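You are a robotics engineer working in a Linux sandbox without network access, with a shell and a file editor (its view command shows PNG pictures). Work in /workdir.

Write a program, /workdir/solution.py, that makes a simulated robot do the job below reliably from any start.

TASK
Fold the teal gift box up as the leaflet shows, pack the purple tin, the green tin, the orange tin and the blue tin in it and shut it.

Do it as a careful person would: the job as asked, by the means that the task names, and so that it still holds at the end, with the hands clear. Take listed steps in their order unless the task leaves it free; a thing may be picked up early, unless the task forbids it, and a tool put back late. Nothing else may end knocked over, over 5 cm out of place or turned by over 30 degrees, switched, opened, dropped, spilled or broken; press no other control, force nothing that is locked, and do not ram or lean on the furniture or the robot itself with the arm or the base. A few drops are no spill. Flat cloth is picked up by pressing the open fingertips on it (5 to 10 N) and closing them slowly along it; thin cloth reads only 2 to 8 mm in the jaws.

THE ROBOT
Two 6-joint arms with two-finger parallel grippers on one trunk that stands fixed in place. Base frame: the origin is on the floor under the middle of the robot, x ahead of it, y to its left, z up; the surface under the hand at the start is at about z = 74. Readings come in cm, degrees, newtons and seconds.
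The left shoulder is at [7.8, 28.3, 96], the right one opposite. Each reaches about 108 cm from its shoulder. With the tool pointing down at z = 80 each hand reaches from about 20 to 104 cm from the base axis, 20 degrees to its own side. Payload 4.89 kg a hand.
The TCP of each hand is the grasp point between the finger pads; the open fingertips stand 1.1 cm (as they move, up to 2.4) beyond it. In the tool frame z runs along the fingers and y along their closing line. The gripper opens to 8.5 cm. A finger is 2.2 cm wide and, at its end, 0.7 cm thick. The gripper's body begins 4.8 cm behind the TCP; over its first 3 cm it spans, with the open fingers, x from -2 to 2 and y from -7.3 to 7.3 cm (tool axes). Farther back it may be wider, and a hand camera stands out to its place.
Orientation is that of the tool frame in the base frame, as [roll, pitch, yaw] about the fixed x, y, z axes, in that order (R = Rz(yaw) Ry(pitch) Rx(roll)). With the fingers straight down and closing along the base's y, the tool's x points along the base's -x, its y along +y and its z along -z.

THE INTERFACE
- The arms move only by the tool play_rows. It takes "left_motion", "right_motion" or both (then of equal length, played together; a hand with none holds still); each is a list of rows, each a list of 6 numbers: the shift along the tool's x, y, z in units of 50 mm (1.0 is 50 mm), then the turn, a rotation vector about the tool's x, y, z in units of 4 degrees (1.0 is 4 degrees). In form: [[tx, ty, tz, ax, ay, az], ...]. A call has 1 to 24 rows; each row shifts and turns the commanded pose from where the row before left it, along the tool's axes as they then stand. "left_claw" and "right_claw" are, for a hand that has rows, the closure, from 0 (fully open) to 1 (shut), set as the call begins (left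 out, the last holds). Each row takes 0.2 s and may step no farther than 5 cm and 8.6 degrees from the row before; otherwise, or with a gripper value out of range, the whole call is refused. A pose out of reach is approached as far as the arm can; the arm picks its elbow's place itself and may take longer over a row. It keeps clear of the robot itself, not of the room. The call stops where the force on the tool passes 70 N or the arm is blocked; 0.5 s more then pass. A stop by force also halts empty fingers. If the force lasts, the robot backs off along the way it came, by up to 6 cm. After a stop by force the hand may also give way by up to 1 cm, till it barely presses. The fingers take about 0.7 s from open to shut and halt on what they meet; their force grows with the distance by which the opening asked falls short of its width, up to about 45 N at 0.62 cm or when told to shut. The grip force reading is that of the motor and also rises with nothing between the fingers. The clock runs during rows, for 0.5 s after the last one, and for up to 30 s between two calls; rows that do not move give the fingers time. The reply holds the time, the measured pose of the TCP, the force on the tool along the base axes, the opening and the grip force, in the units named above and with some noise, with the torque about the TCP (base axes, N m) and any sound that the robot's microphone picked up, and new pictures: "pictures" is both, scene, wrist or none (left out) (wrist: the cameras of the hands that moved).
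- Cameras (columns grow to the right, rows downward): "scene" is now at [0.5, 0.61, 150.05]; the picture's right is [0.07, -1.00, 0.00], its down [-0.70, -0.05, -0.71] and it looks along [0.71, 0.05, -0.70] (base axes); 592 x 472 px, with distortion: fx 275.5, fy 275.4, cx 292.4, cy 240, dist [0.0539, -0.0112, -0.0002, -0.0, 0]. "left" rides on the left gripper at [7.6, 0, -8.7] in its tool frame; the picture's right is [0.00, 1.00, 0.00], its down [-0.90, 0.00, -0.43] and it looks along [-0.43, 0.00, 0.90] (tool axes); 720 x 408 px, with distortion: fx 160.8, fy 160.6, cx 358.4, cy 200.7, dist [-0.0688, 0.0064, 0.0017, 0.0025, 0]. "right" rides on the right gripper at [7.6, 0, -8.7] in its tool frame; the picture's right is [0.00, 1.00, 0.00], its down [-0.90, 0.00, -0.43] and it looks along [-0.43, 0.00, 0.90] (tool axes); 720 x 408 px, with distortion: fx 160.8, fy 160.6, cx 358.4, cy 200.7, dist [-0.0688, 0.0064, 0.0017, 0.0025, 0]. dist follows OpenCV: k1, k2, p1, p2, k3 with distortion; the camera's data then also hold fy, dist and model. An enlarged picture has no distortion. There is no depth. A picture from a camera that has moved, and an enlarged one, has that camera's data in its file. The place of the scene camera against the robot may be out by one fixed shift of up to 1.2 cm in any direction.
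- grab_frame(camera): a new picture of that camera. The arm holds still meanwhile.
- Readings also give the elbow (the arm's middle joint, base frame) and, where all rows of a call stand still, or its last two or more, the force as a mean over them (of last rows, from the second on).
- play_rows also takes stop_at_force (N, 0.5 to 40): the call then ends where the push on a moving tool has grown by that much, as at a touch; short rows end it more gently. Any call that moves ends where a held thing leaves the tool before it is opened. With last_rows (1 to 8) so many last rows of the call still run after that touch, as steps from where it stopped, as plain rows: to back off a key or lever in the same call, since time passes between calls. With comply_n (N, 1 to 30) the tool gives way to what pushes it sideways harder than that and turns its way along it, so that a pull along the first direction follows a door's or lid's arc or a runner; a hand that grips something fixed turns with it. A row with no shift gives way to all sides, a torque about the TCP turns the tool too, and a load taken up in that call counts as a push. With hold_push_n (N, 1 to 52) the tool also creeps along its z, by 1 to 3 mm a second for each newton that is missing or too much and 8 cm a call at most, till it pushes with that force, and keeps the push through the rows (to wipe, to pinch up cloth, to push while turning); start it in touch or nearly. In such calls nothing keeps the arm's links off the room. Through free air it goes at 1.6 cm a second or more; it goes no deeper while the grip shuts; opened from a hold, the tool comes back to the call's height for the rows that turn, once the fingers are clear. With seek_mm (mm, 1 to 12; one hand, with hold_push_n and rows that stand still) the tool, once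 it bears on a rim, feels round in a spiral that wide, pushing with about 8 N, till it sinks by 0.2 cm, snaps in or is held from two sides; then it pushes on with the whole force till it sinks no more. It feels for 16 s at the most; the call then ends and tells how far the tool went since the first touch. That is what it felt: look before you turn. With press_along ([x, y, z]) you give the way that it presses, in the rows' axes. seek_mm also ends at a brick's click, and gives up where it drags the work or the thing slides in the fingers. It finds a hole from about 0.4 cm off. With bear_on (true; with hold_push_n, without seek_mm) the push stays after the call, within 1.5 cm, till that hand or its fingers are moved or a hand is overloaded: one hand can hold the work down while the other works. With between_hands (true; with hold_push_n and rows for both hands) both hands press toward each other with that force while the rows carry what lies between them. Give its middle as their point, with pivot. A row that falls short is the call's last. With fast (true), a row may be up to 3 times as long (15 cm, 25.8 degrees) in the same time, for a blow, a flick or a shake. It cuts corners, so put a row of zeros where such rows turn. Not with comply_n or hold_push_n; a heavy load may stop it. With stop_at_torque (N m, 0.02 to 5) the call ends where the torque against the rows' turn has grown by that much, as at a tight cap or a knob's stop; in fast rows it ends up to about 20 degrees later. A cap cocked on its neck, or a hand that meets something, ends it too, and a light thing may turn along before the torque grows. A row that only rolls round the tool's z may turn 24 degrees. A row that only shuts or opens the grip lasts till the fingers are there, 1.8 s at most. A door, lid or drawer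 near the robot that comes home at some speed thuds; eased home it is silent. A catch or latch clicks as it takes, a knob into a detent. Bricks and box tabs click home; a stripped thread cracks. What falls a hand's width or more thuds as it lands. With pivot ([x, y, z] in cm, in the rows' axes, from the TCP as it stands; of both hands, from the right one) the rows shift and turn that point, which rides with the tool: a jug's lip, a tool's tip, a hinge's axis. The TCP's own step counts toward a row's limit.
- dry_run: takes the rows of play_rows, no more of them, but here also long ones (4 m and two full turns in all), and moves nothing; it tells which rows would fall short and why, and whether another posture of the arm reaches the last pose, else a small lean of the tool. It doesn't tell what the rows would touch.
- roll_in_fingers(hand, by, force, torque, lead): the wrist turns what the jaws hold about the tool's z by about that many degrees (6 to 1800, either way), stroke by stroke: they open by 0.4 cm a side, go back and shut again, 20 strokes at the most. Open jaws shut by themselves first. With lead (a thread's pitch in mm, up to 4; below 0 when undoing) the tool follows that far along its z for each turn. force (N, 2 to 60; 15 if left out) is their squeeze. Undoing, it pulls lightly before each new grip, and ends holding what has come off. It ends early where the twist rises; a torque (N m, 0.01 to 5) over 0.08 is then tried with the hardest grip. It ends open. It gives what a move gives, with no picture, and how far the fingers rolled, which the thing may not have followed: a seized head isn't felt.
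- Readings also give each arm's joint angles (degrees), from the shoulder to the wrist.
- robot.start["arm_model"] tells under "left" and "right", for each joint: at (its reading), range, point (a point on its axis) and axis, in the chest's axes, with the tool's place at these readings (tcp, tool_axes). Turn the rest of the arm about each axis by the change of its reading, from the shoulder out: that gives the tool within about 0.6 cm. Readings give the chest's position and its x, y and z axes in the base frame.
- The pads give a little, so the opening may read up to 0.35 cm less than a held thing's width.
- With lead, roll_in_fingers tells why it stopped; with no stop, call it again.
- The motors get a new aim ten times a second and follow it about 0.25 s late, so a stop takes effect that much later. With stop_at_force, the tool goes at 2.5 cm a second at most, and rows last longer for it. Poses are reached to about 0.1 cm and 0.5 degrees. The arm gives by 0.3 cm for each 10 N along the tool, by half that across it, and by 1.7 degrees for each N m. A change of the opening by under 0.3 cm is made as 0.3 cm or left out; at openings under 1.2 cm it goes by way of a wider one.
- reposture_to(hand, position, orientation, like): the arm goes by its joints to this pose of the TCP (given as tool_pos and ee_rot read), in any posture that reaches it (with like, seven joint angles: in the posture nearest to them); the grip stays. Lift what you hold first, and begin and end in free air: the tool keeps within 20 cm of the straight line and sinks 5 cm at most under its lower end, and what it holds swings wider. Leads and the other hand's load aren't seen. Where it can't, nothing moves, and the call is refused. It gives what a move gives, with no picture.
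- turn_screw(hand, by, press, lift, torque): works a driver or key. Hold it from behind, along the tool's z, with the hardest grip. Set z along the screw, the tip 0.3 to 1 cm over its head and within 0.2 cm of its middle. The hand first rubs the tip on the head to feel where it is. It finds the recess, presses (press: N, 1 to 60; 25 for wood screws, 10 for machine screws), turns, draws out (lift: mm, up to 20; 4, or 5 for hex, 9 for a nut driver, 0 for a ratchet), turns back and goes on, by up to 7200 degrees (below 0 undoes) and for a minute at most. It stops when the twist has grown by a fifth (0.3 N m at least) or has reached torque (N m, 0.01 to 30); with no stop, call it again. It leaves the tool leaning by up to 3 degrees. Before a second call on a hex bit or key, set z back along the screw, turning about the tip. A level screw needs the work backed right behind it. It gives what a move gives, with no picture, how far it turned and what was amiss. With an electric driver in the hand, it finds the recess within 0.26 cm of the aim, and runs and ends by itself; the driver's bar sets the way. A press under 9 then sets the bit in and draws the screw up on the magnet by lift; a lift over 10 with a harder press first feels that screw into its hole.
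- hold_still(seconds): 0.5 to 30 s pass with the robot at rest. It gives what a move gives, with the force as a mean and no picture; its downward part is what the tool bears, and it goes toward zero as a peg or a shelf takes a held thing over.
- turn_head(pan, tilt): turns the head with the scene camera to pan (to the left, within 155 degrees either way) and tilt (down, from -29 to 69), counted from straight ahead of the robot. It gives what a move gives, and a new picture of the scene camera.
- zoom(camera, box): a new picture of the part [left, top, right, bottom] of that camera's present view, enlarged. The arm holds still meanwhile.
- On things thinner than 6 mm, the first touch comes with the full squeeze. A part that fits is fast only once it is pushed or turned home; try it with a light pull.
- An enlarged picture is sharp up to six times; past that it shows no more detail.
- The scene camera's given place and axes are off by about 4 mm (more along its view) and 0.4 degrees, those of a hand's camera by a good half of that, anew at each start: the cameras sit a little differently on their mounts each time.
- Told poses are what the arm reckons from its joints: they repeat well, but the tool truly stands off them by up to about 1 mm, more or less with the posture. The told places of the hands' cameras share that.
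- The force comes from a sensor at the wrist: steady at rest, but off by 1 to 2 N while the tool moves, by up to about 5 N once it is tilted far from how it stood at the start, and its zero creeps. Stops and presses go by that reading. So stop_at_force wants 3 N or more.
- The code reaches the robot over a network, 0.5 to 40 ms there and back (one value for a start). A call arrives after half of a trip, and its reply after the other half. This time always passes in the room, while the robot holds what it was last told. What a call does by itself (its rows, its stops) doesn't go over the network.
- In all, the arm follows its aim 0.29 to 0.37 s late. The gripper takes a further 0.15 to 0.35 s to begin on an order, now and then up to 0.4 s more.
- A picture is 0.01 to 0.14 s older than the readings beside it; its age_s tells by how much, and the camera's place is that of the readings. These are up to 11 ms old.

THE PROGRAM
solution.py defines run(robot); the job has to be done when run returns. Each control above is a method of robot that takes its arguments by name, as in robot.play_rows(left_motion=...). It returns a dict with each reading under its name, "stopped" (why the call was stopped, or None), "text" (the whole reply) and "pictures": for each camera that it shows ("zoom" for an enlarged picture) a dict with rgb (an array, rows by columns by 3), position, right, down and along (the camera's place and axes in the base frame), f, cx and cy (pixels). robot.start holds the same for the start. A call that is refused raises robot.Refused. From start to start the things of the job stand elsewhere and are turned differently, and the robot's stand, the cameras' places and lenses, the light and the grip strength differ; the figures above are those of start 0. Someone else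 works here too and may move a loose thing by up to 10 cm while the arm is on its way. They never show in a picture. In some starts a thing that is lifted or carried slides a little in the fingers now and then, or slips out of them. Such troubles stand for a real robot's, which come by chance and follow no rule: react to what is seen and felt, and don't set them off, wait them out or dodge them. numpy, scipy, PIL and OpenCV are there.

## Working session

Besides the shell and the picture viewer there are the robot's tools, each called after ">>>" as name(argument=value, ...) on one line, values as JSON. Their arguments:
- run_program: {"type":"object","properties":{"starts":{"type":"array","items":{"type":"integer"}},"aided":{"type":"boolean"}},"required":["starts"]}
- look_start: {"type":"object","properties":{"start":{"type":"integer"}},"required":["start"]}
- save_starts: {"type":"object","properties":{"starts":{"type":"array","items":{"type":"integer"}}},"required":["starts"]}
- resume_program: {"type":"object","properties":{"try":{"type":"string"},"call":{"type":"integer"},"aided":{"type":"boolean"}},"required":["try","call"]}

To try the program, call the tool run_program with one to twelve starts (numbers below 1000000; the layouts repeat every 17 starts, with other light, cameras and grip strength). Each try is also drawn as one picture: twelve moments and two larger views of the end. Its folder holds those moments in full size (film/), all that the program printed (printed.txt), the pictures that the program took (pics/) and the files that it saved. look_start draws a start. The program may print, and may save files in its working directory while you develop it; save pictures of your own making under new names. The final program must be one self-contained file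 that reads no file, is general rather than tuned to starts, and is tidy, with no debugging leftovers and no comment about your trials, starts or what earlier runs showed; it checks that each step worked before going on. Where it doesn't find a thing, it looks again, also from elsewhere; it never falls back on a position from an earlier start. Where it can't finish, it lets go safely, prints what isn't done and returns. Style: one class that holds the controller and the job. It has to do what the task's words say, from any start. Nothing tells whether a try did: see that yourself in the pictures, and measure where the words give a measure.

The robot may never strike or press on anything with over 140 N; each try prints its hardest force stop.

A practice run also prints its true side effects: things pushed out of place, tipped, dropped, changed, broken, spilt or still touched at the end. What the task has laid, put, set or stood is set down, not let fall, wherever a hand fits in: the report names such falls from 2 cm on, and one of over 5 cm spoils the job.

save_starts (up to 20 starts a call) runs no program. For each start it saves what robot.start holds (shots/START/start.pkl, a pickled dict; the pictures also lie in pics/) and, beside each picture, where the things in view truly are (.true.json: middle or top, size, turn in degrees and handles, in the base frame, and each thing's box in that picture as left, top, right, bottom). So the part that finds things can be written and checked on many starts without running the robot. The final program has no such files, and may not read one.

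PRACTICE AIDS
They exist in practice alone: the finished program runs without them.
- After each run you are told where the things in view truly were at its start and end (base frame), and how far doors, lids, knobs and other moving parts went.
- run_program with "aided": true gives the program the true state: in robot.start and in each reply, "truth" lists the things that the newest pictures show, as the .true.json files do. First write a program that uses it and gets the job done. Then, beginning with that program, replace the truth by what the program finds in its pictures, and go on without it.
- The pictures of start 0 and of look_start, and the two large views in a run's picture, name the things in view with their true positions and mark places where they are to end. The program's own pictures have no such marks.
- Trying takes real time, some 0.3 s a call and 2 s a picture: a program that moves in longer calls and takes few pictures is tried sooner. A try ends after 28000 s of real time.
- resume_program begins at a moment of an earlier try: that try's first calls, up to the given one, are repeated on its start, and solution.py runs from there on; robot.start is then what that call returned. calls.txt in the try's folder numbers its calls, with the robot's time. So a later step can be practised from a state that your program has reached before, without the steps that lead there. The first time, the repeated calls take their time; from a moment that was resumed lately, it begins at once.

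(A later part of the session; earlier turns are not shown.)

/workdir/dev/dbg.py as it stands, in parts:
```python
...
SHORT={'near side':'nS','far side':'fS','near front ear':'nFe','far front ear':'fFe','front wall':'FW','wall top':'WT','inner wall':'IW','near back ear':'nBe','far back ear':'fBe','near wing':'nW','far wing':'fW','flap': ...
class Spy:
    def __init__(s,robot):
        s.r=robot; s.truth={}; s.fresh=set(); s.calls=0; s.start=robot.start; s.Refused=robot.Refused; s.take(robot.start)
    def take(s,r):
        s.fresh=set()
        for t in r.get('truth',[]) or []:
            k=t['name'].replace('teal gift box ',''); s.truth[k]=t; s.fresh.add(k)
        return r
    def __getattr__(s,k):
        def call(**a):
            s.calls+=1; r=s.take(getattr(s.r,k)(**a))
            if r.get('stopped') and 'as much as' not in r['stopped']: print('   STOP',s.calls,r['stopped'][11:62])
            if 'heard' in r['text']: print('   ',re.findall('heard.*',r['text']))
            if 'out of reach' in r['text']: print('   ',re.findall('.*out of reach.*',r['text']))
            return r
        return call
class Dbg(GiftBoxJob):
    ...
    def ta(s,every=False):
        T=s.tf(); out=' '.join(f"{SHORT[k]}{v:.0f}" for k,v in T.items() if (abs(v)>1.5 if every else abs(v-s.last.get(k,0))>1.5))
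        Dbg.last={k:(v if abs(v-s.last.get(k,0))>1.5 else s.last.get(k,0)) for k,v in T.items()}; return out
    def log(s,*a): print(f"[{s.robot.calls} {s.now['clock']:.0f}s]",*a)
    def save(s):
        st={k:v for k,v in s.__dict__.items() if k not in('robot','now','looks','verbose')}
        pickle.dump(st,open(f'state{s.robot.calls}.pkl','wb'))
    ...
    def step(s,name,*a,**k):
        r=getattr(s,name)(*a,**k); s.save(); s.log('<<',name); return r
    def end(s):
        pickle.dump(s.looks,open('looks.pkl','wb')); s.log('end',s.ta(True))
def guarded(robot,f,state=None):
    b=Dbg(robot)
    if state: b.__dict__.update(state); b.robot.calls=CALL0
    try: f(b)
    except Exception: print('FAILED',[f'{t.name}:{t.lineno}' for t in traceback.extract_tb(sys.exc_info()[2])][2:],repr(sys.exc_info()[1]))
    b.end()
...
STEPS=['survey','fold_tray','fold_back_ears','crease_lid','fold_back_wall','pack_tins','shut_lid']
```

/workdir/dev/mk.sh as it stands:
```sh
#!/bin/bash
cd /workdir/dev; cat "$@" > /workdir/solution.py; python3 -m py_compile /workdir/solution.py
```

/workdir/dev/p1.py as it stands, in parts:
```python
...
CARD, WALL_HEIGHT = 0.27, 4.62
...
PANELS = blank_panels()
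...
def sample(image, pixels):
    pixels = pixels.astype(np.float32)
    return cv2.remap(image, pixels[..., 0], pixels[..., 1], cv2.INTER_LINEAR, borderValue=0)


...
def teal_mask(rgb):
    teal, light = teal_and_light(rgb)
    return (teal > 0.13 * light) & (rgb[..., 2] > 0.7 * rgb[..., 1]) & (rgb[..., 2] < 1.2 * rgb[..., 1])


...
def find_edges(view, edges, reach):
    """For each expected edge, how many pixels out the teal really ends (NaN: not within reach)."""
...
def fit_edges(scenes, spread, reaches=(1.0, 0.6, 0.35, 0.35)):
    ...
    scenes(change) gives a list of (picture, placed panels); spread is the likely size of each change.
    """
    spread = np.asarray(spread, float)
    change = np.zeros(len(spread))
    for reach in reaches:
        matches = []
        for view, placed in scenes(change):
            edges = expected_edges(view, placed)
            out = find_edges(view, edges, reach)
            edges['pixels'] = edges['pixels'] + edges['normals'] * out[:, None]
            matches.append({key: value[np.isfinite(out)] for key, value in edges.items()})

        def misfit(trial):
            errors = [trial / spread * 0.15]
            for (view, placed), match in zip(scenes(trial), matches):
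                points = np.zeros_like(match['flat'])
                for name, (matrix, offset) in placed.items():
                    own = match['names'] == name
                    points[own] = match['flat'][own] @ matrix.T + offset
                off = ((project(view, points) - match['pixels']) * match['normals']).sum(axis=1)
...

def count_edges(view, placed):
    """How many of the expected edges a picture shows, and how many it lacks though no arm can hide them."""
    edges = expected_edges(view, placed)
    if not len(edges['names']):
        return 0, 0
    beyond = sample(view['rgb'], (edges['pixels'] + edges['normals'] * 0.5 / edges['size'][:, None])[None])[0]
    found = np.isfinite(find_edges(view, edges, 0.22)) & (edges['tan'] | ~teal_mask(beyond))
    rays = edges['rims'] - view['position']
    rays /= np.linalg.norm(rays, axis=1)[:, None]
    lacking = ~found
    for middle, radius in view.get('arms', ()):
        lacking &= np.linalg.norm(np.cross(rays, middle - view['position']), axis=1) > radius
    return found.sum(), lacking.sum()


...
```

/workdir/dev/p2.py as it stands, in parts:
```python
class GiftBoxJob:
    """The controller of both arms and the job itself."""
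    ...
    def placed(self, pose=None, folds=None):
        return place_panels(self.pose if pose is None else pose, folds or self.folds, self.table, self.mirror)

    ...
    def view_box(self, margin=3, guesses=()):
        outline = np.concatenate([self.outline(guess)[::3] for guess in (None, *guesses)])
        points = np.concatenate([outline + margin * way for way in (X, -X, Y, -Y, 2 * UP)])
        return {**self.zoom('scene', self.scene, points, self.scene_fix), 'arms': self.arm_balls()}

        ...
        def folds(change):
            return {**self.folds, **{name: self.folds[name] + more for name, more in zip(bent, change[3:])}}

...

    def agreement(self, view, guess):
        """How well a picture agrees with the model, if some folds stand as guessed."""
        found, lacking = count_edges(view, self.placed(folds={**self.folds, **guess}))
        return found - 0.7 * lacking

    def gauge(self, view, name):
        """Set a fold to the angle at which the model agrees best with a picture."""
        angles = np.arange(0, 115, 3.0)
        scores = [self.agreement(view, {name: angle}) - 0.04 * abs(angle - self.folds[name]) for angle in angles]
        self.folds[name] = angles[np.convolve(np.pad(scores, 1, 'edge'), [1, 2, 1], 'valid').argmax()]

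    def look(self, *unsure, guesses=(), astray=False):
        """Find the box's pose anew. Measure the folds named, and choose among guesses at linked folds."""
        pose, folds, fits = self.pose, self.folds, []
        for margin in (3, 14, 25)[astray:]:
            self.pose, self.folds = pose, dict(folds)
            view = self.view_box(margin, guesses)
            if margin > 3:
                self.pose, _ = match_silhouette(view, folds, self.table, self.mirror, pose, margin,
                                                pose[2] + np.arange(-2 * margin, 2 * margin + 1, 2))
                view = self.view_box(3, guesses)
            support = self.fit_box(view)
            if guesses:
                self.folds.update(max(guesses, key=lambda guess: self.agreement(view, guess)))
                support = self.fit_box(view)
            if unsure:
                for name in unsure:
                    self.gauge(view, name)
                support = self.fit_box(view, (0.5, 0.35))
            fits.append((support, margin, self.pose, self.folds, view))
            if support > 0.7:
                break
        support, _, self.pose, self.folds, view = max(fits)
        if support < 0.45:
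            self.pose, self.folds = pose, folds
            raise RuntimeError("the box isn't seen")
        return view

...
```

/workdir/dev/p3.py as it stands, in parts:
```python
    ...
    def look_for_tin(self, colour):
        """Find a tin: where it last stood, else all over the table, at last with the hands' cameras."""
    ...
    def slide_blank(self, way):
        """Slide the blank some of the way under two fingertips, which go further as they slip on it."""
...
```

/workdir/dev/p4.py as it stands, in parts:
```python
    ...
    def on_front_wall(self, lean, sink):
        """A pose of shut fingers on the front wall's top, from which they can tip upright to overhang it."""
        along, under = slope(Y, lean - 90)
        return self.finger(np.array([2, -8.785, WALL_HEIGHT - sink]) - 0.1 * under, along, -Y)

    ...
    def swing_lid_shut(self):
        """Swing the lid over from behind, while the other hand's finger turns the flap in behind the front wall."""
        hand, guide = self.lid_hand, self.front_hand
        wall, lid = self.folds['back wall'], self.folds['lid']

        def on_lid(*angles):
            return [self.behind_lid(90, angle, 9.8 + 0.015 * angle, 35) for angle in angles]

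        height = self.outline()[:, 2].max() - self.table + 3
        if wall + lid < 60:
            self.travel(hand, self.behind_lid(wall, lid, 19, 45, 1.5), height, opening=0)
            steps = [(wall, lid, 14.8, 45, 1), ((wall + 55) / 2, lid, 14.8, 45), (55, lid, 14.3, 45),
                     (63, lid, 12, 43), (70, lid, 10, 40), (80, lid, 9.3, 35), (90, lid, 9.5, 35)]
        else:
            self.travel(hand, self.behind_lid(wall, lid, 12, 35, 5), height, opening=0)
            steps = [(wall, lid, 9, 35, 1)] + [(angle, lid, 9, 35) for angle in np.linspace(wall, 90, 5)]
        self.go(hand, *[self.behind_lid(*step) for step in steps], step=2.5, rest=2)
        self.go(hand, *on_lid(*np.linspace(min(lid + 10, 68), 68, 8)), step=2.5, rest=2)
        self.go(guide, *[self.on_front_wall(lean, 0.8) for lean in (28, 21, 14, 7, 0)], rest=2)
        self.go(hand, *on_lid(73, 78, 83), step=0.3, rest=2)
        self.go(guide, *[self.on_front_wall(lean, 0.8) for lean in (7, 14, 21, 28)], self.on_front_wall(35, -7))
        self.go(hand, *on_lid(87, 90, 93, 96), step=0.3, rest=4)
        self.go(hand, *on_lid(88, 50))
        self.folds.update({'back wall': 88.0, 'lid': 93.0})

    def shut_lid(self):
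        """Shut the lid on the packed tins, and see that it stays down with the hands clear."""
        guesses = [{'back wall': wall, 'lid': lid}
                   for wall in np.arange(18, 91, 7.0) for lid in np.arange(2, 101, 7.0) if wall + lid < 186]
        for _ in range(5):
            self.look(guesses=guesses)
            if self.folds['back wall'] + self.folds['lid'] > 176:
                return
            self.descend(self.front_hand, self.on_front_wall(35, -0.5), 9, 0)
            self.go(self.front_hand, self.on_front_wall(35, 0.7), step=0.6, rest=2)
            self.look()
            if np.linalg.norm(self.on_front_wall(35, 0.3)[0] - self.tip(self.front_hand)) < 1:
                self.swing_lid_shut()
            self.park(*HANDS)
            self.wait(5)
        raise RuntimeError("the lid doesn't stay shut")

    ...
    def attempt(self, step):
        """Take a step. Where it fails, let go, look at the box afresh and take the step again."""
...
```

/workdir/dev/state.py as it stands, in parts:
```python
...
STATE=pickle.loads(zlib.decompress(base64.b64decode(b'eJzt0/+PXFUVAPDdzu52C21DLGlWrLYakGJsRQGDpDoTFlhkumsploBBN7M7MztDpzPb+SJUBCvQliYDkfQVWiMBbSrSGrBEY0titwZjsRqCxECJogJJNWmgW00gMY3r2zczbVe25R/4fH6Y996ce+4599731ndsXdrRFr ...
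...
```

```bash
cd /workdir/dev
python3 - <<'E'
p1=open('p1.py').read()
p1=p1.replace("def count_edges(view, placed):","def count_edges(view, placed, reach=0.22):").replace('''    beyond = sample(view['rgb'], (edges['pixels'] + edges['normals'] * 0.5 / edges['size'][:, None])[None])[0]
    found = np.isfinite(find_edges(view, edges, 0.22)) & (edges['tan'] | ~teal_mask(beyond))
''','''    out = find_edges(view, edges, reach)
    beyond = edges['pixels'] + edges['normals'] * (np.nan_to_num(out) + 0.4 / edges['size'])[:, None]
    found = np.isfinite(out) & (edges['tan'] | ~teal_mask(sample(view['rgb'], beyond[None])[0]))
''')
open('p1.py','w').write(p1)
p2=open('p2.py').read()
p2=p2.replace("def agreement(self, view, guess):","def agreement(self, view, guess, reach):").replace("self.placed(folds={**self.folds, **guess}))\n        return found","self.placed(folds={**self.folds, **guess}), reach)\n        return found")
p2=p2.replace("scores = [self.agreement(view, {name: angle}) - 0.04 * abs(angle - self.folds[name]) for angle in angles]","scores = [self.agreement(view, {name: angle}, 0.22) - 0.04 * abs(angle - self.folds[name]) for angle in angles]").replace("self.agreement(view, guess)))","self.agreement(view, guess, 0.55)))")
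p2=p2.replace("for guess in (None, *guesses)])","for guess in (None, *guesses[::5])])")
open('p2.py','w').write(p2)
p4=open('p4.py').read()
p4=p4.replace("np.array([2, -8.785, WALL_HEIGHT - sink]) - 0.1 * under","np.array([2, -8.785, WALL_HEIGHT - sink]) - 0.45 * under")
p4=p4.replace("*on_lid(87, 90, 93, 96), step=0.3, rest=4)","*on_lid(87, 90, 93, 96), step=0.3, rest=4, stop_at_force=14)")
p4=p4.replace("""        guesses = [{'back wall': wall, 'lid': lid}
                   for wall in np.arange(18, 91, 7.0) for lid in np.arange(2, 101, 7.0) if wall + lid < 186]
""","""        guesses = [{'back wall': wall, 'lid': lid, 'flap': 88.0 if wall + lid > 162 else self.folds['flap']}
                   for wall in np.arange(23, 88, 8.0) for lid in np.arange(1, 99, 3.0) if wall - 55 < lid < wall + 15]
""").replace("self.folds.update({'back wall': 88.0, 'lid': 93.0})","self.folds.update({'back wall': 87.0, 'lid': 94.0, 'flap': 88.0})")
p4=p4.replace("if wall - 55 < lid < wall + 15]","if -55 < lid - wall < 15]")
open('p4.py','w').write(p4)
E
cat > r.py <<'E'
def run(robot):
    def f(b):
        b.verbose=('shut_lid',)
        b.carried={}; b.clicks=2
        b.folds.update({n:90.0 for n in PANELS if n in('front wall','wall top','inner wall') or n.endswith(('side','front ear'))})
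        for n in STEPS[6:]: b.step(n)
    guarded(robot,f,STATE)
E
./mk.sh p1.py p2.py p3.py p4.py dbg.py state.py r.py
```

```text
(no output)
```

>>> resume_program(try="058_start16", call=317, aided=true)

```text
start 16: the program ran to its end; ended at 707 s after 17 calls; force stops 0; side effects: none; picture: runs/061_start16/film.png
truly, at the start (base frame, cm): teal gift box middle [72.5, 7.2, 74.1], turned 86.0 degrees; purple tin middle [65.1, -11.7, 75.1], turned 47.0 degrees; teal gift box inside top [72.4, 7.2, 74.3], turned 86.0 degrees; green tin middle [89.9, 27.4, 75.1], turned 61.0 degrees; orange tin middle [57.3, -17.6, 75.1], turned 119.0 degrees; blue tin middle [104.9, 23.8, 75.1], turned 132.0 degrees; teal gift box right back ear middle [62.6, 18.3, 74.1], turned to 0.0 degrees (shut 90.0, open 0.0); teal gift box right lid wing middle [51.9, 18.2, 74.1], turned to 0.0 degrees (shut 90.0, open 0.0); teal gift box left side middle [71.7, -3.1, 74.1], turned to 0.0 degrees (shut 90.0, open 0.0); teal gift box right side middle [73.3, 17.5, 74.1], turned to 0.0 degrees (shut 90.0, open 0.0); teal gift box left back ear middle [61.0, -2.2, 74.1], turned to 0.0 degrees (shut 90.0, open 0.0); teal gift box left front ear middle [82.7, -3.9, 74.1], turned to -0.0 degrees (shut 90.0, open 0.0); teal gift box back wall middle [61.7, 8.0, 74.1], turned to -0.0 degrees (shut 90.0, open 0.0); teal gift box lid middle [51.5, 8.9, 74.1], turned to -0.0 degrees (shut 90.0, open 0.0); teal gift box left lid wing middle [50.5, -0.5, 74.1], turned to 0.0 degrees (shut 90.0, open 0.0); teal gift box right front ear middle [84.3, 16.6, 74.1], turned to -0.0 degrees (shut 90.0, open 0.0)
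truly, at the end (base frame, cm): teal gift box middle [65.6, 6.5, 74.1], turned 134.0 degrees; purple tin middle [65.3, 2.0, 75.4], turned -70.0 degrees; teal gift box inside top [65.4, 6.4, 74.3], turned 134.0 degrees; green tin middle [69.9, 6.4, 75.4], turned 70.0 degrees; orange tin middle [61.0, 6.5, 75.4], turned 95.0 degrees; blue tin middle [65.5, 10.7, 75.4], turned 52.0 degrees
truly, parts that move: teal gift box right back ear turns from 90 (shut) to 0 (open) degrees: 0 at the start, 0 to 89.4 on the way, 89.4 at the end; teal gift box right lid wing turns from 90 (shut) to 0 (open) degrees: 0 at the start, 0 to 99 on the way, 98.9 at the end; teal gift box left side turns from 90 (shut) to 0 (open) degrees: 0 at the start, 0 to 89.5 on the way, 89.5 at the end; teal gift box right side turns from 90 (shut) to 0 (open) degrees: 0 at the start, 0 to 89.6 on the way, 89.6 at the end; teal gift box left back ear turns from 90 (shut) to 0 (open) degrees: 0 at the start, 0 to 85.3 on the way, 85.3 at the end; teal gift box left front ear turns from 90 (shut) to 0 (open) degrees: -0 at the start, -0 to -0 on the way, -0 at the end; teal gift box back wall turns from 90 (shut) to 0 (open) degrees: -0 at the start, -0 to 87.3 on the way, 87.3 at the end; teal gift box lid turns from 90 (shut) to 0 (open) degrees: -0 at the start, -0.7 to 95 on the way, 95 at the end
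[318 660s] look [ 65.69   6.73 224.24] err[-0.01  0.13  0.24] s0.89 fl47 BW25 lid1
[320 670s] l tip [ 1.91 -8.40  5.37] F [-1.05  0.03  0.35] w0.00 nS89 fS89 nFe90 FW89 WT88 IW91 nBe86 fBe85 fW101 BW26
[321 671s] l tip [ 1.98 -8.51  4.55] F [-2.69 -1.18  8.36] w0.00 
[322 671s] look [ 65.68   6.71 224.22] err[-0.02  0.11  0.22] s0.89 
[324 680s] r tip [-2.00  9.56 13.34] F [-0.26  1.70 -0.03] w0.00 nW99 fl46 BW86 lid8
[325 682s] r tip [-2.05 -2.23  9.34] F [0.26 1.47 1.26] w0.00 lid67
[326 684s] l tip [ 2.05 -8.66  4.56] F [ 0.32 -7.51 13.41] w0.00 fl93
[327 688s] r tip [-1.99 -3.17  6.69] F [0.61 1.21 2.97] w0.00 fl91 lid86
[329 693s] r tip [-1.99 -3.47  4.70] F [-0.66  2.58 12.30] w0.00 fl85 lid95
[333 707s] held 5 F [0.43 0.24 0.01] nBe89
[334 707s] look [ 65.56   6.70 223.84] err[-0.04  0.20 -0.16] s0.78 fl88/84 BW87/87 lid92/95
[334 707s] << shut_lid
[334 707s] end nS90 fS90 nFe90 FW89 WT88 IW91 nBe89 fBe85 nW99 fW101 fl84 BW87 lid95
```

```bash
cd /workdir/dev
python3 - <<'E'
d=open('dbg.py').read()
d=d.replace("class Spy:","LOG=open('log.txt','w')\ndef say(*a): print(*a,file=LOG,flush=True)\nclass Spy:")
d=d.replace("print('   STOP'","say('   STOP'").replace("print('   ',re","say('   ',re").replace("def log(s,*a): print(","def log(s,*a): say(")
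d=d.replace("    def end(s):","""    def attempt(s,step):
        r=super().attempt(step); s.save(); s.log('<<',step.__name__,r); return r
    def let_go(s):
        e=sys.exc_info(); s.log('TROUBLE',[f'{t.name}:{t.lineno}' for t in traceback.extract_tb(e[2])][1:],repr(e[1])[:150]); super().let_go()
    def end(s):""")
d=d.replace("pickle.dump(s.looks,open('looks.pkl','wb')); s.log('end',s.ta(True))","pickle.dump(s.looks,open('looks.pkl','wb')); s.log('end',s.ta(True)); print(s.ta(True))")
d+='''
def _tin(s,c):
    old=s.tins.get(c); r=GiftBoxJob.look_for_tin(s,c); t=s.robot.truth.get(c+' tin')
    if old is None or np.linalg.norm(r-old)>1.2 or (t and np.linalg.norm(r[:2]-t['centre'][:2])>.8): s.log('tin',c,r[:2],'true',t and t['centre'])
    return r
Dbg.look_for_tin=_tin
def _slide(s,w):
    s.log('slide',w); GiftBoxJob.slide_blank(s,w)
Dbg.slide_blank=_slide
'''
open('dbg.py','w').write(d)
E
cat > rfull.py <<'E'
def run(robot):
    guarded(robot,lambda b:b.run())
E
./mk.sh p1.py p2.py p3.py p4.py dbg.py rfull.py
```

```text
(no output)
```

>>> run_program(starts=[15,7,9,1], aided=true)

```text
start 15: the program ran to its end; ended at 1718 s after 2501 calls; force stops 0; side effects: none; picture: runs/062_start15/film.png
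truly, at the start (base frame, cm): teal gift box middle [71.6, -4.7, 74.1], turned 37.0 degrees; purple tin middle [64.9, -29.1, 75.1], turned 61.0 degrees; teal gift box inside top [71.5, -4.5, 74.3], turned 37.0 degrees; green tin middle [91.0, 31.1, 75.1], turned 63.0 degrees; orange tin middle [85.3, -32.2, 75.1], turned -41.0 degrees; blue tin middle [74.8, 23.5, 75.1], turned 157.0 degrees; teal gift box right lid wing middle [66.3, 18.1, 74.1], turned to 0.0 degrees (shut 90.0, open 0.0); teal gift box lid flap middle [53.1, 20.1, 74.1], turned to 0.0 degrees (shut 90.0, open 0.0); teal gift box left front ear middle [69.9, -19.7, 74.1], turned to -0.0 degrees (shut 90.0, open 0.0); teal gift box lid middle [58.9, 12.3, 74.1], turned to -0.0 degrees (shut 90.0, open 0.0); teal gift box right back ear middle [73.4, 10.1, 74.1], turned to 0.0 degrees (shut 90.0, open 0.0); teal gift box left side middle [63.3, -10.9, 74.1], turned to 0.0 degrees (shut 90.0, open 0.0); teal gift box inner wall middle [81.0, -17.3, 74.1], turned to 0.0 degrees (shut 90.0, open 0.0); teal gift box wall top middle [79.5, -15.4, 74.1], turned to -0.0 degrees (shut 90.0, open 0.0); teal gift box back wall middle [65.1, 4.0, 74.1], turned to -0.0 degrees (shut 90.0, open 0.0); teal gift box front wall middle [78.1, -13.4, 74.1], turned to -0.0 degrees (shut 90.0, open 0.0)
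truly, at the end (base frame, cm): teal gift box middle [71.6, -7.0, 74.1], turned 1.0 degrees; purple tin middle [74.9, -10.0, 75.4], turned 4.0 degrees; teal gift box inside top [71.6, -6.8, 74.3], turned 1.0 degrees; green tin middle [74.8, -3.5, 75.4], turned 117.0 degrees; orange tin middle [68.4, -10.0, 75.4], turned -2.0 degrees; blue tin middle [82.2, 33.0, 75.1], turned 165.0 degrees
truly, parts that move: teal gift box right lid wing turns from 90 (shut) to 0 (open) degrees: 0 at the start, 0 to 167.5 on the way, 99.7 at the end; teal gift box lid flap turns from 90 (shut) to 0 (open) degrees: 0 at the start, -0.1 to 97 on the way, 49.1 at the end; teal gift box left front ear turns from 90 (shut) to 0 (open) degrees: -0 at the start, -19 to 159.1 on the way, 89.5 at the end; teal gift box lid turns from 90 (shut) to 0 (open) degrees: -0 at the start, -0.7 to 4.3 on the way, -0.2 at the end; teal gift box right back ear turns from 90 (shut) to 0 (open) degrees: 0 at the start, -22.7 to 148.8 on the way, 85.4 at the end; teal gift box left side turns from 90 (shut) to 0 (open) degrees: 0 at the start, 0 to 142.7 on the way, 89.1 at the end; teal gift box inner wall turns from 90 (shut) to 0 (open) degrees: 0 at the start, 0 to 107.4 on the way, 89.5 at the end; teal gift box wall top turns from 90 (shut) to 0 (open) degrees: -0 at the start, -0 to 97.3 on the way, 89.6 at the end
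crease_lid: the flap doesn't stay folded
pack_tins: the tins can't all be packed
pack_tins: the tins can't all be packed
pack_tins: the tins can't all be packed
pack_tins: the tins can't all be packed
Not done: packing the tins, shutting the lid.
nS89 fS89 nFe90 fFe90 FW89 WT90 IW90 nBe86 fBe85 nW98 fW100 fl49 BW35

start 7: the program ran to its end; ended at 1369 s after 670 calls; force stops 0; side effects: none; picture: runs/062_start7/film.png
truly, at the start (base frame, cm): teal gift box middle [73.6, 7.1, 74.1], turned -48.0 degrees; purple tin middle [68.8, -32.4, 75.1], turned -25.0 degrees; teal gift box inside top [73.7, 7.2, 74.3], turned -48.0 degrees; green tin middle [74.9, 33.3, 75.1], turned -111.0 degrees; orange tin middle [73.7, -17.5, 75.1], turned 115.0 degrees; blue tin middle [87.8, 41.2, 75.1], turned -176.0 degrees; teal gift box left back ear middle [74.8, 22.0, 74.1], turned to 0.0 degrees (shut 90.0, open 0.0); teal gift box left side middle [66.8, 14.8, 74.1], turned to 0.0 degrees (shut 90.0, open 0.0); teal gift box right front ear middle [72.2, -7.9, 74.1], turned to -0.0 degrees (shut 90.0, open 0.0); teal gift box left lid wing middle [83.4, 28.4, 74.1], turned to 0.0 degrees (shut 90.0, open 0.0); teal gift box inner wall middle [61.9, -3.4, 74.1], turned to 0.0 degrees (shut 90.0, open 0.0); teal gift box left front ear middle [58.5, 7.5, 74.1], turned to -0.0 degrees (shut 90.0, open 0.0); teal gift box wall top middle [63.7, -1.7, 74.1], turned to -0.0 degrees (shut 90.0, open 0.0); teal gift box front wall middle [65.5, -0.1, 74.1], turned to -0.0 degrees (shut 90.0, open 0.0); teal gift box back wall middle [81.7, 14.3, 74.1], turned to -0.0 degrees (shut 90.0, open 0.0); teal gift box lid middle [89.4, 21.2, 74.1], turned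 to 0.0 degrees (shut 90.0, open 0.0)
truly, at the end (base frame, cm): teal gift box middle [71.2, -7.1, 74.1], turned -1.0 degrees; purple tin middle [68.8, -32.4, 75.1], turned -25.0 degrees; teal gift box inside top [71.2, -6.9, 74.3], turned -1.0 degrees; green tin middle [72.4, 35.0, 75.1], turned -109.0 degrees; orange tin middle [78.5, -33.0, 75.1], turned 87.0 degrees; blue tin middle [87.8, 41.2, 75.1], turned -176.0 degrees
truly, parts that move: teal gift box left back ear turns from 90 (shut) to 0 (open) degrees: 0 at the start, -10.6 to 0.7 on the way, -0.3 at the end; teal gift box left side turns from 90 (shut) to 0 (open) degrees: 0 at the start, 0 to 139.5 on the way, 82.9 at the end; teal gift box right front ear turns from 90 (shut) to 0 (open) degrees: -0 at the start, -13.1 to 158.8 on the way, 89.7 at the end; teal gift box left lid wing turns from 90 (shut) to 0 (open) degrees: 0 at the start, 0 to 0.3 on the way, 0.2 at the end; teal gift box inner wall turns from 90 (shut) to 0 (open) degrees: 0 at the start, -28.2 to 47.3 on the way, -2.1 at the end; teal gift box left front ear turns from 90 (shut) to 0 (open) degrees: -0 at the start, -10.7 to 162.3 on the way, 93.4 at the end; teal gift box wall top turns from 90 (shut) to 0 (open) degrees: -0 at the start, -0 to 152.6 on the way, 73.3 at the end; teal gift box front wall turns from 90 (shut) to 0 (open) degrees: -0 at the start, -0.2 to 93.1 on the way, 16.2 at the end
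fold_tray: the inner wall's tabs don't click home
fold_tray: the inner wall's tabs don't click home
fold_tray: the inner wall's tabs don't click home
fold_tray: the inner wall's tabs don't click home
Not done: folding the sides and the front, folding the back ears, creasing the lid's wings and flap, raising the back wall, packing the tins, shutting the lid.
nS83 fS84 nFe93 fFe90 FW16 WT73 IW-2

start 9: the program ran to its end; ended at 800 s after 430 calls; force stops 0; side effects: none; picture: runs/062_start9/film.png
truly, at the start (base frame, cm): teal gift box middle [73.8, 3.3, 74.1], turned 172.0 degrees; purple tin middle [80.6, -37.0, 75.1], turned 118.0 degrees; teal gift box inside top [73.8, 3.1, 74.3], turned 172.0 degrees; green tin middle [77.3, 30.3, 75.1], turned -110.0 degrees; orange tin middle [68.4, -39.8, 75.1], turned 86.0 degrees; blue tin middle [95.5, 27.4, 75.1], turned -130.0 degrees; teal gift box lid flap middle [69.5, -27.4, 74.1], turned to 0.0 degrees (shut 90.0, open 0.0); teal gift box right lid wing middle [61.6, -16.6, 74.1], turned to 0.0 degrees (shut 90.0, open 0.0); teal gift box lid middle [70.9, -17.6, 74.1], turned to 0.0 degrees (shut 90.0, open 0.0); teal gift box right front ear middle [65.1, 15.6, 74.1], turned to -0.0 degrees (shut 90.0, open 0.0); teal gift box right side middle [63.6, 4.7, 74.1], turned to 0.0 degrees (shut 90.0, open 0.0); teal gift box left lid wing middle [80.1, -19.2, 74.1], turned to 0.0 degrees (shut 90.0, open 0.0); teal gift box right back ear middle [62.1, -6.0, 74.1], turned to 0.0 degrees (shut 90.0, open 0.0); teal gift box front wall middle [75.3, 14.0, 74.1], turned to -0.0 degrees (shut 90.0, open 0.0); teal gift box wall top middle [75.6, 16.5, 74.1], turned to -0.0 degrees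 (shut 90.0, open 0.0); teal gift box inner wall middle [76.0, 18.9, 74.1], turned to 0.0 degrees (shut 90.0, open 0.0)
truly, at the end (base frame, cm): teal gift box middle [71.9, 7.1, 74.1], turned -180.0 degrees; purple tin middle [75.2, 3.7, 75.4], turned 70.0 degrees; teal gift box inside top [71.9, 7.0, 74.3], turned -180.0 degrees; green tin middle [74.9, 10.1, 75.4], turned -56.0 degrees; orange tin middle [68.8, 3.9, 75.4], turned 129.0 degrees; blue tin middle [68.7, 10.0, 75.4], turned -166.0 degrees
truly, parts that move: teal gift box lid flap turns from 90 (shut) to 0 (open) degrees: 0 at the start, -0.1 to 95.3 on the way, 84.5 at the end; teal gift box right lid wing turns from 90 (shut) to 0 (open) degrees: 0 at the start, 0 to 165.1 on the way, 97.1 at the end; teal gift box lid turns from 90 (shut) to 0 (open) degrees: 0 at the start, -0.6 to 95 on the way, 95 at the end; teal gift box right front ear turns from 90 (shut) to 0 (open) degrees: -0 at the start, -13.6 to 160.1 on the way, 89.5 at the end; teal gift box right side turns from 90 (shut) to 0 (open) degrees: 0 at the start, 0 to 140.9 on the way, 89.5 at the end; teal gift box left lid wing turns from 90 (shut) to 0 (open) degrees: 0 at the start, 0 to 167.2 on the way, 99 at the end; teal gift box right back ear turns from 90 (shut) to 0 (open) degrees: 0 at the start, -13.6 to 149.4 on the way, 89.4 at the end; teal gift box front wall turns from 90 (shut) to 0 (open) degrees: -0 at the start, -0.1 to 92.8 on the way, 89.3 at the end
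crease_lid: the flap doesn't stay folded
The box is folded, packed and shut.
nS90 fS89 nFe90 fFe90 FW89 WT90 IW89 nBe89 fBe85 nW97 fW99 fl84 BW87 lid95

start 1: the program ran to its end; ended at 1018 s after 561 calls; force stops 0; side effects: none; picture: runs/062_start1/film.png
truly, at the start (base frame, cm): teal gift box middle [76.1, -11.7, 74.1], turned 32.0 degrees; purple tin middle [70.3, -37.5, 75.1], turned 18.0 degrees; teal gift box inside top [76.0, -11.6, 74.3], turned 32.0 degrees; green tin middle [75.3, 31.8, 75.1], turned 126.0 degrees; orange tin middle [71.9, -46.3, 75.1], turned -160.0 degrees; blue tin middle [79.3, 22.1, 75.1], turned -129.0 degrees; teal gift box lid flap middle [59.6, 14.5, 74.1], turned to 0.0 degrees (shut 90.0, open 0.0); teal gift box lid middle [64.8, 6.2, 74.1], turned to -0.0 degrees (shut 90.0, open 0.0); teal gift box left front ear middle [73.2, -26.5, 74.1], turned to -0.0 degrees (shut 90.0, open 0.0); teal gift box left lid wing middle [56.8, 1.4, 74.1], turned to 0.0 degrees (shut 90.0, open 0.0); teal gift box right lid wing middle [72.6, 11.4, 74.1], turned to 0.0 degrees (shut 90.0, open 0.0); teal gift box left side middle [67.3, -17.2, 74.1], turned to 0.0 degrees (shut 90.0, open 0.0); teal gift box back wall middle [70.3, -2.5, 74.1], turned to -0.0 degrees (shut 90.0, open 0.0); teal gift box left back ear middle [61.6, -8.1, 74.1], turned to 0.0 degrees (shut 90.0, open 0.0); teal gift box front wall middle [81.8, -20.9, 74.1], turned to -0.0 degrees (shut 90.0, open 0.0); teal gift box right back ear middle [79.1, 2.9, 74.1], turned to 0.0 degrees (shut 90.0, open 0.0)
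truly, at the end (base frame, cm): teal gift box middle [76.6, -7.1, 74.1], turned 1.0 degrees; purple tin middle [79.7, -10.0, 75.4], turned -1.0 degrees; teal gift box inside top [76.6, -6.9, 74.3], turned 1.0 degrees; green tin middle [79.7, -3.6, 75.4], turned -179.0 degrees; orange tin middle [73.4, -10.1, 75.4], turned -111.0 degrees; blue tin middle [73.0, -3.5, 75.4], turned 115.0 degrees
truly, parts that move: teal gift box lid flap turns from 90 (shut) to 0 (open) degrees: 0 at the start, 0 to 94.2 on the way, 84.4 at the end; teal gift box lid turns from 90 (shut) to 0 (open) degrees: -0 at the start, -0.6 to 95.1 on the way, 95.1 at the end; teal gift box left front ear turns from 90 (shut) to 0 (open) degrees: -0 at the start, -18.4 to 161.3 on the way, 89.5 at the end; teal gift box left lid wing turns from 90 (shut) to 0 (open) degrees: 0 at the start, 0 to 164.2 on the way, 96.7 at the end; teal gift box right lid wing turns from 90 (shut) to 0 (open) degrees: 0 at the start, 0 to 162.7 on the way, 96.3 at the end; teal gift box left side turns from 90 (shut) to 0 (open) degrees: 0 at the start, 0 to 142.5 on the way, 89.6 at the end; teal gift box back wall turns from 90 (shut) to 0 (open) degrees: -0 at the start, -0.2 to 87.2 on the way, 87.2 at the end; teal gift box left back ear turns from 90 (shut) to 0 (open) degrees: 0 at the start, -18.4 to 149.2 on the way, 89.4 at the end
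crease_lid: the far wing doesn't stay folded
crease_lid: the far wing doesn't stay folded
The box is folded, packed and shut.
nS90 fS89 nFe90 fFe90 FW89 WT89 IW90 nBe89 fBe85 nW97 fW96 fl84 BW87 lid95
```

```bash
cd /workdir/runs; cut -c1-150 062_start9/log.txt
```

```text
[16 34s] << survey True
[22 36s] tin purple [ 80.73 -37.01] true [80.6, -37.0, 75.1]
[23 36s] tin green [77.27 30.21] true [77.3, 30.3, 75.1]
[25 36s] tin orange [ 68.38 -39.66] true [68.4, -39.8, 75.1]
[26 36s] tin blue [95.60 27.41] true [95.5, 27.4, 75.1]
[34 46s] pick green [77.52 30.23] ('left', 15) 4.53
[41 58s] look [ 73.79   3.24 262.14] err[-0.01 -0.06  0.14] s0.91 
[46 60s] slide [-3.40  3.76  8.61]
[53 76s] look [ 70.72   7.20 271.43] err[ 0.02 -0.10  0.43] s0.91 
[63 92s] look [ 70.73   7.21 271.40] err[ 0.03 -0.09  0.40] s0.82 
[67 105s] crack felt -0.15 F [11.98 -1.17  4.14]
[78 130s] look [ 70.69   7.22 271.69] err[-0.01 -0.08 -0.31] s0.80 fS86/84
[83 144s] crack FAIL F [ 0.39  0.31 -1.00]
[85 148s] look [ 71.13   7.18 270.86] err[ 0.03 -0.12 -0.14] s0.77 nS0/0
[89 160s] crack felt -0.14 F [-11.39  -1.51   2.68]
[99 183s] look [ 71.44   7.15 270.45] err[ 0.04 -0.05  0.45] s0.82 nS81/84
[105 199s] look [ 71.43   7.15 270.52] err[ 0.03 -0.05  0.52] s0.82 fFe93/92
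[111 214s] look [ 71.44   7.15 270.53] err[ 0.04 -0.05  0.53] s0.82 nFe96/92
[116 226s] crack felt -0.19 F [ 0.46 -8.83  4.84]
    ['heard: click, click']
[139 276s] look [ 71.35   7.21 270.80] err[-0.05  0.01 -0.20] s0.81 
[139 276s] << fold_tray True
   STOP 140 row 2 (right hand): the held thing left the tool; t
[146 292s] look [ 71.33   7.16 270.79] err[-0.07 -0.04 -0.21] s0.90 
[152 308s] look [ 71.37   7.16 270.75] err[-0.03 -0.04 -0.25] s0.90 nBe84/86
[158 325s] look [ 71.40   7.17 270.74] err[-0.10 -0.03 -0.26] s0.90 fBe87/85
[158 325s] << fold_back_ears True
   STOP 160 row 2 (left hand): the held thing left the tool; th
[165 337s] look [ 71.38   7.18 270.81] err[-0.12 -0.02 -0.19] s0.88 
[171 351s] crack FAIL F [ 0.71 -0.59  0.60]
[173 355s] look [ 71.44   7.15 270.30] err[-0.06 -0.05  0.30] s0.88 fW0/0
[178 369s] crack felt -0.26 F [11.13  1.47  4.20]
[186 390s] look [ 71.51   7.12 269.93] err[-0.09  0.02 -0.07] s0.89 fW100/100
[191 403s] crack FAIL F [ 0.60 -0.60  0.70]
[193 407s] look [ 71.65   7.19 270.64] err[-0.05 -0.01  0.64] s0.88 nW7/6
[197 420s] crack felt -0.14 F [-8.55 -0.18  1.21]
[205 441s] look [ 71.79   7.21 270.92] err[-0.01  0.01 -0.08] s0.90 nW98/98
[215 461s] crack FAIL F [ 0.61 -0.49  0.10]
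[217 463s] look [ 71.80   7.21 270.90] err[-0.10  0.01 -0.10] s0.90 fl0/0
[227 484s] crack FAIL F [ 0.10 -0.30  0.20]
[229 486s] look [ 71.81   7.22 270.87] err[-0.09  0.02 -0.13] s0.90 fl0/0
[239 506s] crack FAIL F [0.00 0.00 0.60]
[241 508s] look [ 71.84   7.21 270.83] err[-0.06  0.01 -0.17] s0.90 fl0/0
[251 529s] crack FAIL F [-0.40 -0.21 -0.20]
[253 531s] look [ 71.86   7.21 270.81] err[-0.04  0.01 -0.19] s0.90 fl0/0
[253 531s] TROUBLE ['crease_lid:1145', 'fold_until:1046'] RuntimeError("the flap doesn't stay folded")
   STOP 254 row 2 (left hand): the held thing left the tool; th
[259 541s] look [ 71.87   7.24 270.74] err[-0.03 -0.06 -0.26] s0.90 
[269 557s] look [ 71.85   7.24 270.79] err[-0.05 -0.06 -0.21] s0.88 
[274 569s] crack felt -0.07 F [-1.97 13.64  9.95]
[281 583s] look [ 71.87   7.34 270.96] err[-0.03  0.04 -0.04] s0.88 fl45/47
[281 583s] << crease_lid True
   STOP 283 row 2 (left hand): the held thing left the tool; th
[288 593s] look [ 71.92   7.32 270.86] err[-0.08  0.02 -0.14] s0.90 
[298 618s] look [ 71.93   7.35 270.50] err[-0.07  0.05  0.50] s0.89 BW34/-0
[298 618s] << fold_back_wall True
[301 624s] look [ 71.92   7.38 270.56] err[-0.08  0.08  0.56] s0.89 BW34/-0
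[313 634s] pick purple [ 80.63 -36.94] ('right', 15) 4.6
[321 651s] look [ 71.92   7.38 270.59] err[-0.08  0.08  0.59] s0.89 
[333 660s] pick green [78.07 32.98] ('left', 15) 4.53
[340 674s] look [ 71.92   7.39 270.60] err[-0.08  0.09  0.60] s0.89 
[352 683s] pick orange [ 68.31 -39.69] ('right', 15) 4.55
[360 701s] look [ 71.94   7.39 270.59] err[-0.06 -0.01  0.59] s0.89 
[385 727s] pick blue [95.47 27.46] ('left', 15) 4.55
[392 742s] look [ 71.93   7.39 270.62] err[-0.07 -0.01  0.62] s0.89 
[414 758s] << pack_tins True
[415 758s] look [ 71.93   7.39 270.61] err[-0.07 -0.01  0.61] s0.88 fl47/47 BW34/34 lid-0/-0
[419 767s] look [ 71.93   7.37 270.55] err[-0.07  0.07  0.55] s0.89 
[430 800s] look [ 71.83   7.17 270.32] err[-0.07  0.07  0.32] s0.86 fl88/84 BW85/87 lid94/95
[430 800s] << shut_lid True
[430 800s] end nS90 fS89 nFe90 fFe90 FW89 WT90 IW89 nBe89 fBe85 nW97 fW99 fl84 BW87 lid95
```

```bash
cd /workdir/runs; f() { grep -v "left the tool" $1/log.txt | sed -E 's/err\[[^]]*\]//; s/  +/ /g' | cut -c1-110; }; echo 7; f 062_start7 | sed -n 6,62p; echo 15; f 062_start15 | sed -n 6,75p
```

```text
7
[31 48s] pick green [74.53 33.29] ('left', 15) 4.56
[45 70s] pick orange [ 73.78 -17.53] ('right', 15) 4.56
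[52 83s] look [73.61 7.27 41.79] s0.87 
[57 85s] slide [ -3.15 -14.27 48.46]
[64 103s] look [73.11 3.57 54.53] s0.85 
[77 116s] pick green [74.55 34.92] ('left', 15) 4.56
[84 128s] look [73.11 3.55 54.52] s0.86 
[89 130s] slide [ -2.66 -10.55 35.73]
[96 148s] look [72.46 -0.10 67.48] s0.86 
[101 150s] slide [-2.00 -6.90 22.77]
[108 167s] look [71.70 -3.83 79.85] s0.87 
[113 169s] slide [-1.25 -3.17 10.40]
[120 186s] look [70.78 -7.02 90.12] s0.87 
[130 202s] look [70.78 -7.05 90.09] s0.77 
[134 216s] crack felt -0.22 F [11.67 -0.62 4.48]
[144 241s] look [70.69 -7.08 89.54] s0.77 fS85/84
[151 257s] crack FAIL F [-0.40 0.10 0.40]
[153 261s] look [71.28 -6.99 90.51] s0.76 nS0/0
[157 274s] crack felt -0.10 F [-13.87 -1.05 4.58]
[167 299s] look [71.51 -6.94 90.62] s0.80 nS81/83
[173 315s] look [71.51 -6.95 90.57] s0.79 fFe90/91
[179 331s] look [71.53 -6.94 90.54] s0.79 nFe96/93
[183 342s] crack felt -0.07 F [-0.55 -9.34 4.65]
[203 389s] look [71.62 -6.46 90.78] s0.76 FW43/17 WT45/90 IW30/4
[230 452s] look [71.63 -6.67 90.66] s0.84 FW18/17 WT45/72 IW27/-3
[240 475s] crack FAIL F [-0.30 0.30 0.40]
[242 477s] look [71.63 -6.71 90.70] s0.74 FW25/26 WT63/90 IW42/3
[269 540s] look [71.61 -6.78 90.70] s0.82 FW17/17 WT45/72 IW29/-2
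[279 563s] crack FAIL F [-0.50 -0.19 -0.30]
[281 565s] look [71.61 -6.81 90.71] s0.74 FW23/24 WT63/90 IW42/3
[281 565s] TROUBLE ['fold_tray:1129', 'fold_front:1118'] RuntimeError("the inner wall's tabs don't click home"
[287 577s] look [71.39 -6.80 90.72] s0.91 
[297 593s] look [71.40 -6.79 90.73] s0.81 
[328 656s] look [71.53 -6.80 90.63] s0.69 FW17/17 WT36/74 IW24/-2
[338 682s] crack FAIL F [-0.91 -0.49 0.30]
[340 684s] look [71.55 -6.80 90.48] s0.82 FW29/26 WT64/90 IW29/3
[371 747s] look [71.65 -6.80 90.38] s0.68 FW17/16 WT36/75 IW24/-1
[381 773s] crack FAIL F [-0.40 -0.20 -0.30]
[383 775s] look [71.71 -6.81 90.32] s0.74 FW23/24 WT62/90 IW42/3
[414 838s] look [71.76 -6.81 90.15] s0.69 FW17/16 WT36/75 IW24/-2
[414 838s] TROUBLE ['fold_tray:1129', 'fold_front:1118'] RuntimeError("the inner wall's tabs don't click home"
[420 853s] look [71.73 -6.82 90.12] s0.79 WT36/75 IW24/-2
[434 869s] look [71.74 -6.82 90.14] s0.69 WT36/75 IW24/-2
[444 892s] crack FAIL F [-0.50 0.20 0.10]
[446 894s] look [71.80 -6.78 90.05] s0.81 FW29/26 WT64/90 IW28/3
[473 957s] look [71.96 -6.79 89.87] s0.81 FW17/16 WT45/73 IW30/-2
[483 979s] crack FAIL F [-0.90 -0.40 0.10]
[485 982s] look [71.98 -6.77 89.69] s0.81 FW30/26 WT64/90 IW27/3
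[516 1044s] look [72.10 -6.80 89.57] s0.68 FW16/16 WT27/75 IW18/-1
[526 1070s] crack FAIL F [-0.10 0.10 0.40]
[528 1072s] look [72.13 -6.77 89.46] s0.82 FW25/25 WT77/90 IW18/3
[528 1072s] TROUBLE ['fold_tray:1129', 'fold_front:1118'] RuntimeError("the inner wall's tabs don't click home
[534 1084s] look [72.13 -6.78 89.45] s0.91 WT77/90 IW17/3
[539 1086s] slide [-1.68 -0.22 0.00]
[546 1101s] look [70.76 -6.95 89.43] s0.92 WT77/90 IW17/3
[556 1117s] look [70.75 -6.94 89.41] s0.82 WT77/90 IW17/3
[583 1179s] look [70.90 -6.96 89.19] s0.81 FW18/16 WT45/74 IW30/-2
15
[31 47s] pick purple [ 64.99 -29.31] ('right', 15) 4.59
[45 68s] pick blue [74.66 23.57] ('left', 15) 4.56
[52 81s] look [ 71.57 -4.71 126.67] s0.92 
[57 82s] slide [ -1.21 -2.29 -36.17]
[64 100s] look [ 71.10 -5.95 106.51] s0.90 
[69 102s] slide [ -0.73 -1.05 -16.01]
[76 118s] look [70.37 -7.00 89.11] s0.89 
[86 134s] look [70.36 -7.01 89.16] s0.81 
[90 148s] crack felt -0.14 F [12.26 0.36 4.98]
[101 173s] look [70.30 -6.99 88.72] s0.78 fS87/86 fFe0/-9
[107 188s] crack FAIL F [-1.21 0.37 0.40]
[109 192s] look [70.72 -6.96 89.48] s0.76 nS0/0 fFe0/-9
[114 206s] crack FAIL F [-0.20 0.20 0.00]
[116 211s] look [71.02 -6.93 90.10] s0.75 nS0/0 fFe0/-9
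[120 223s] crack felt -0.09 F [-15.26 -0.26 5.55]
[130 247s] look [71.27 -6.89 90.84] s0.73 nS82/85 fFe0/-9
[136 263s] look [71.24 -6.88 90.77] s0.75 fFe96/93
[142 279s] look [71.23 -6.89 90.73] s0.79 nFe96/92
[146 290s] crack felt -0.11 F [-1.26 -9.57 6.05]
 ['heard: click, click']
[171 343s] look [71.14 -6.92 90.53] s0.77 
[171 343s] << fold_tray True
[178 360s] look [71.12 -6.85 90.53] s0.84 
[184 377s] look [71.16 -6.86 90.57] s0.88 nBe84/86
[190 394s] look [71.17 -6.87 90.56] s0.90 fBe90/85
[190 394s] << fold_back_ears True
[197 407s] look [71.14 -6.90 90.48] s0.88 
[201 419s] crack felt -0.20 F [11.93 2.01 3.94]
[209 441s] look [71.22 -6.84 90.85] s0.88 fW101/100
[213 454s] crack felt -0.21 F [-12.60 3.77 1.74]
[221 475s] look [71.35 -6.87 90.16] s0.90 nW99/99
[231 496s] crack FAIL F [-0.10 0.60 -0.20]
[233 498s] look [71.36 -6.90 90.21] s0.90 fl3/0
[243 520s] crack FAIL F [-0.50 0.70 -0.10]
[245 522s] look [71.39 -6.90 90.25] s0.90 fl3/0
[255 543s] crack FAIL F [-0.50 0.70 0.00]
[257 545s] look [71.41 -6.87 90.29] s0.90 fl0/0
[267 566s] crack FAIL F [ 0.20 0.80 -0.40]
[269 569s] look [71.43 -6.88 90.29] s0.90 fl0/0
[269 569s] TROUBLE ['crease_lid:1145', 'fold_until:1046'] RuntimeError("the flap doesn't stay folded")
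[275 579s] look [71.45 -6.89 90.33] s0.91 
[285 595s] look [71.41 -6.88 90.19] s0.90 
[289 606s] crack felt -0.00 F [-1.61 14.73 9.19]
[296 621s] look [71.46 -7.01 90.14] s0.89 fl46/49
[296 621s] << crease_lid True
[303 631s] look [71.49 -6.98 90.23] s0.91 
[313 657s] look [71.55 -7.09 90.59] s0.90 BW35/-0
[313 657s] << fold_back_wall True
[316 663s] look [71.56 -7.12 90.52] s0.90 BW35/-0
[328 673s] pick purple [ 64.69 -33.20] ('right', 15) 4.59
[335 687s] look [71.57 -7.11 90.58] s0.90 
[356 706s] pick green [90.83 31.34] ('left', 15) 4.59
[364 725s] look [71.57 -7.11 90.52] s0.89 
[385 744s] pick orange [ 85.34 -32.51] ('right', 15) 4.59
[392 758s] look [71.56 -7.12 90.55] s0.90 
[405 758s] tin orange [85.52 72.75] true [68.4, -10.0, 75.4]
[412 758s] tin orange [85.52 72.78] true [68.4, -10.0, 75.4]
[418 770s] pick orange [85.20 72.25] None None
[419 770s] look [71.57 -7.12 90.55] s0.90 
[432 770s] tin orange [85.60 72.83] true [68.4, -10.0, 75.4]
[439 770s] tin orange [85.60 72.85] true [68.4, -10.0, 75.4]
[445 782s] pick orange [85.30 72.30] None None
[446 782s] look [71.56 -7.12 90.54] s0.91 
[459 782s] tin orange [85.57 72.88] true [68.4, -10.0, 75.4]
[466 782s] tin orange [85.57 72.78] true [68.4, -10.0, 75.4]
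[472 794s] pick orange [85.25 72.40] None None
[473 794s] look [71.57 -7.12 90.55] s0.90 
[486 794s] tin orange [85.52 72.85] true [68.4, -10.0, 75.4]
[493 794s] tin orange [85.55 72.78] true [68.4, -10.0, 75.4]
[499 806s] pick orange [85.22 72.28] None None
```

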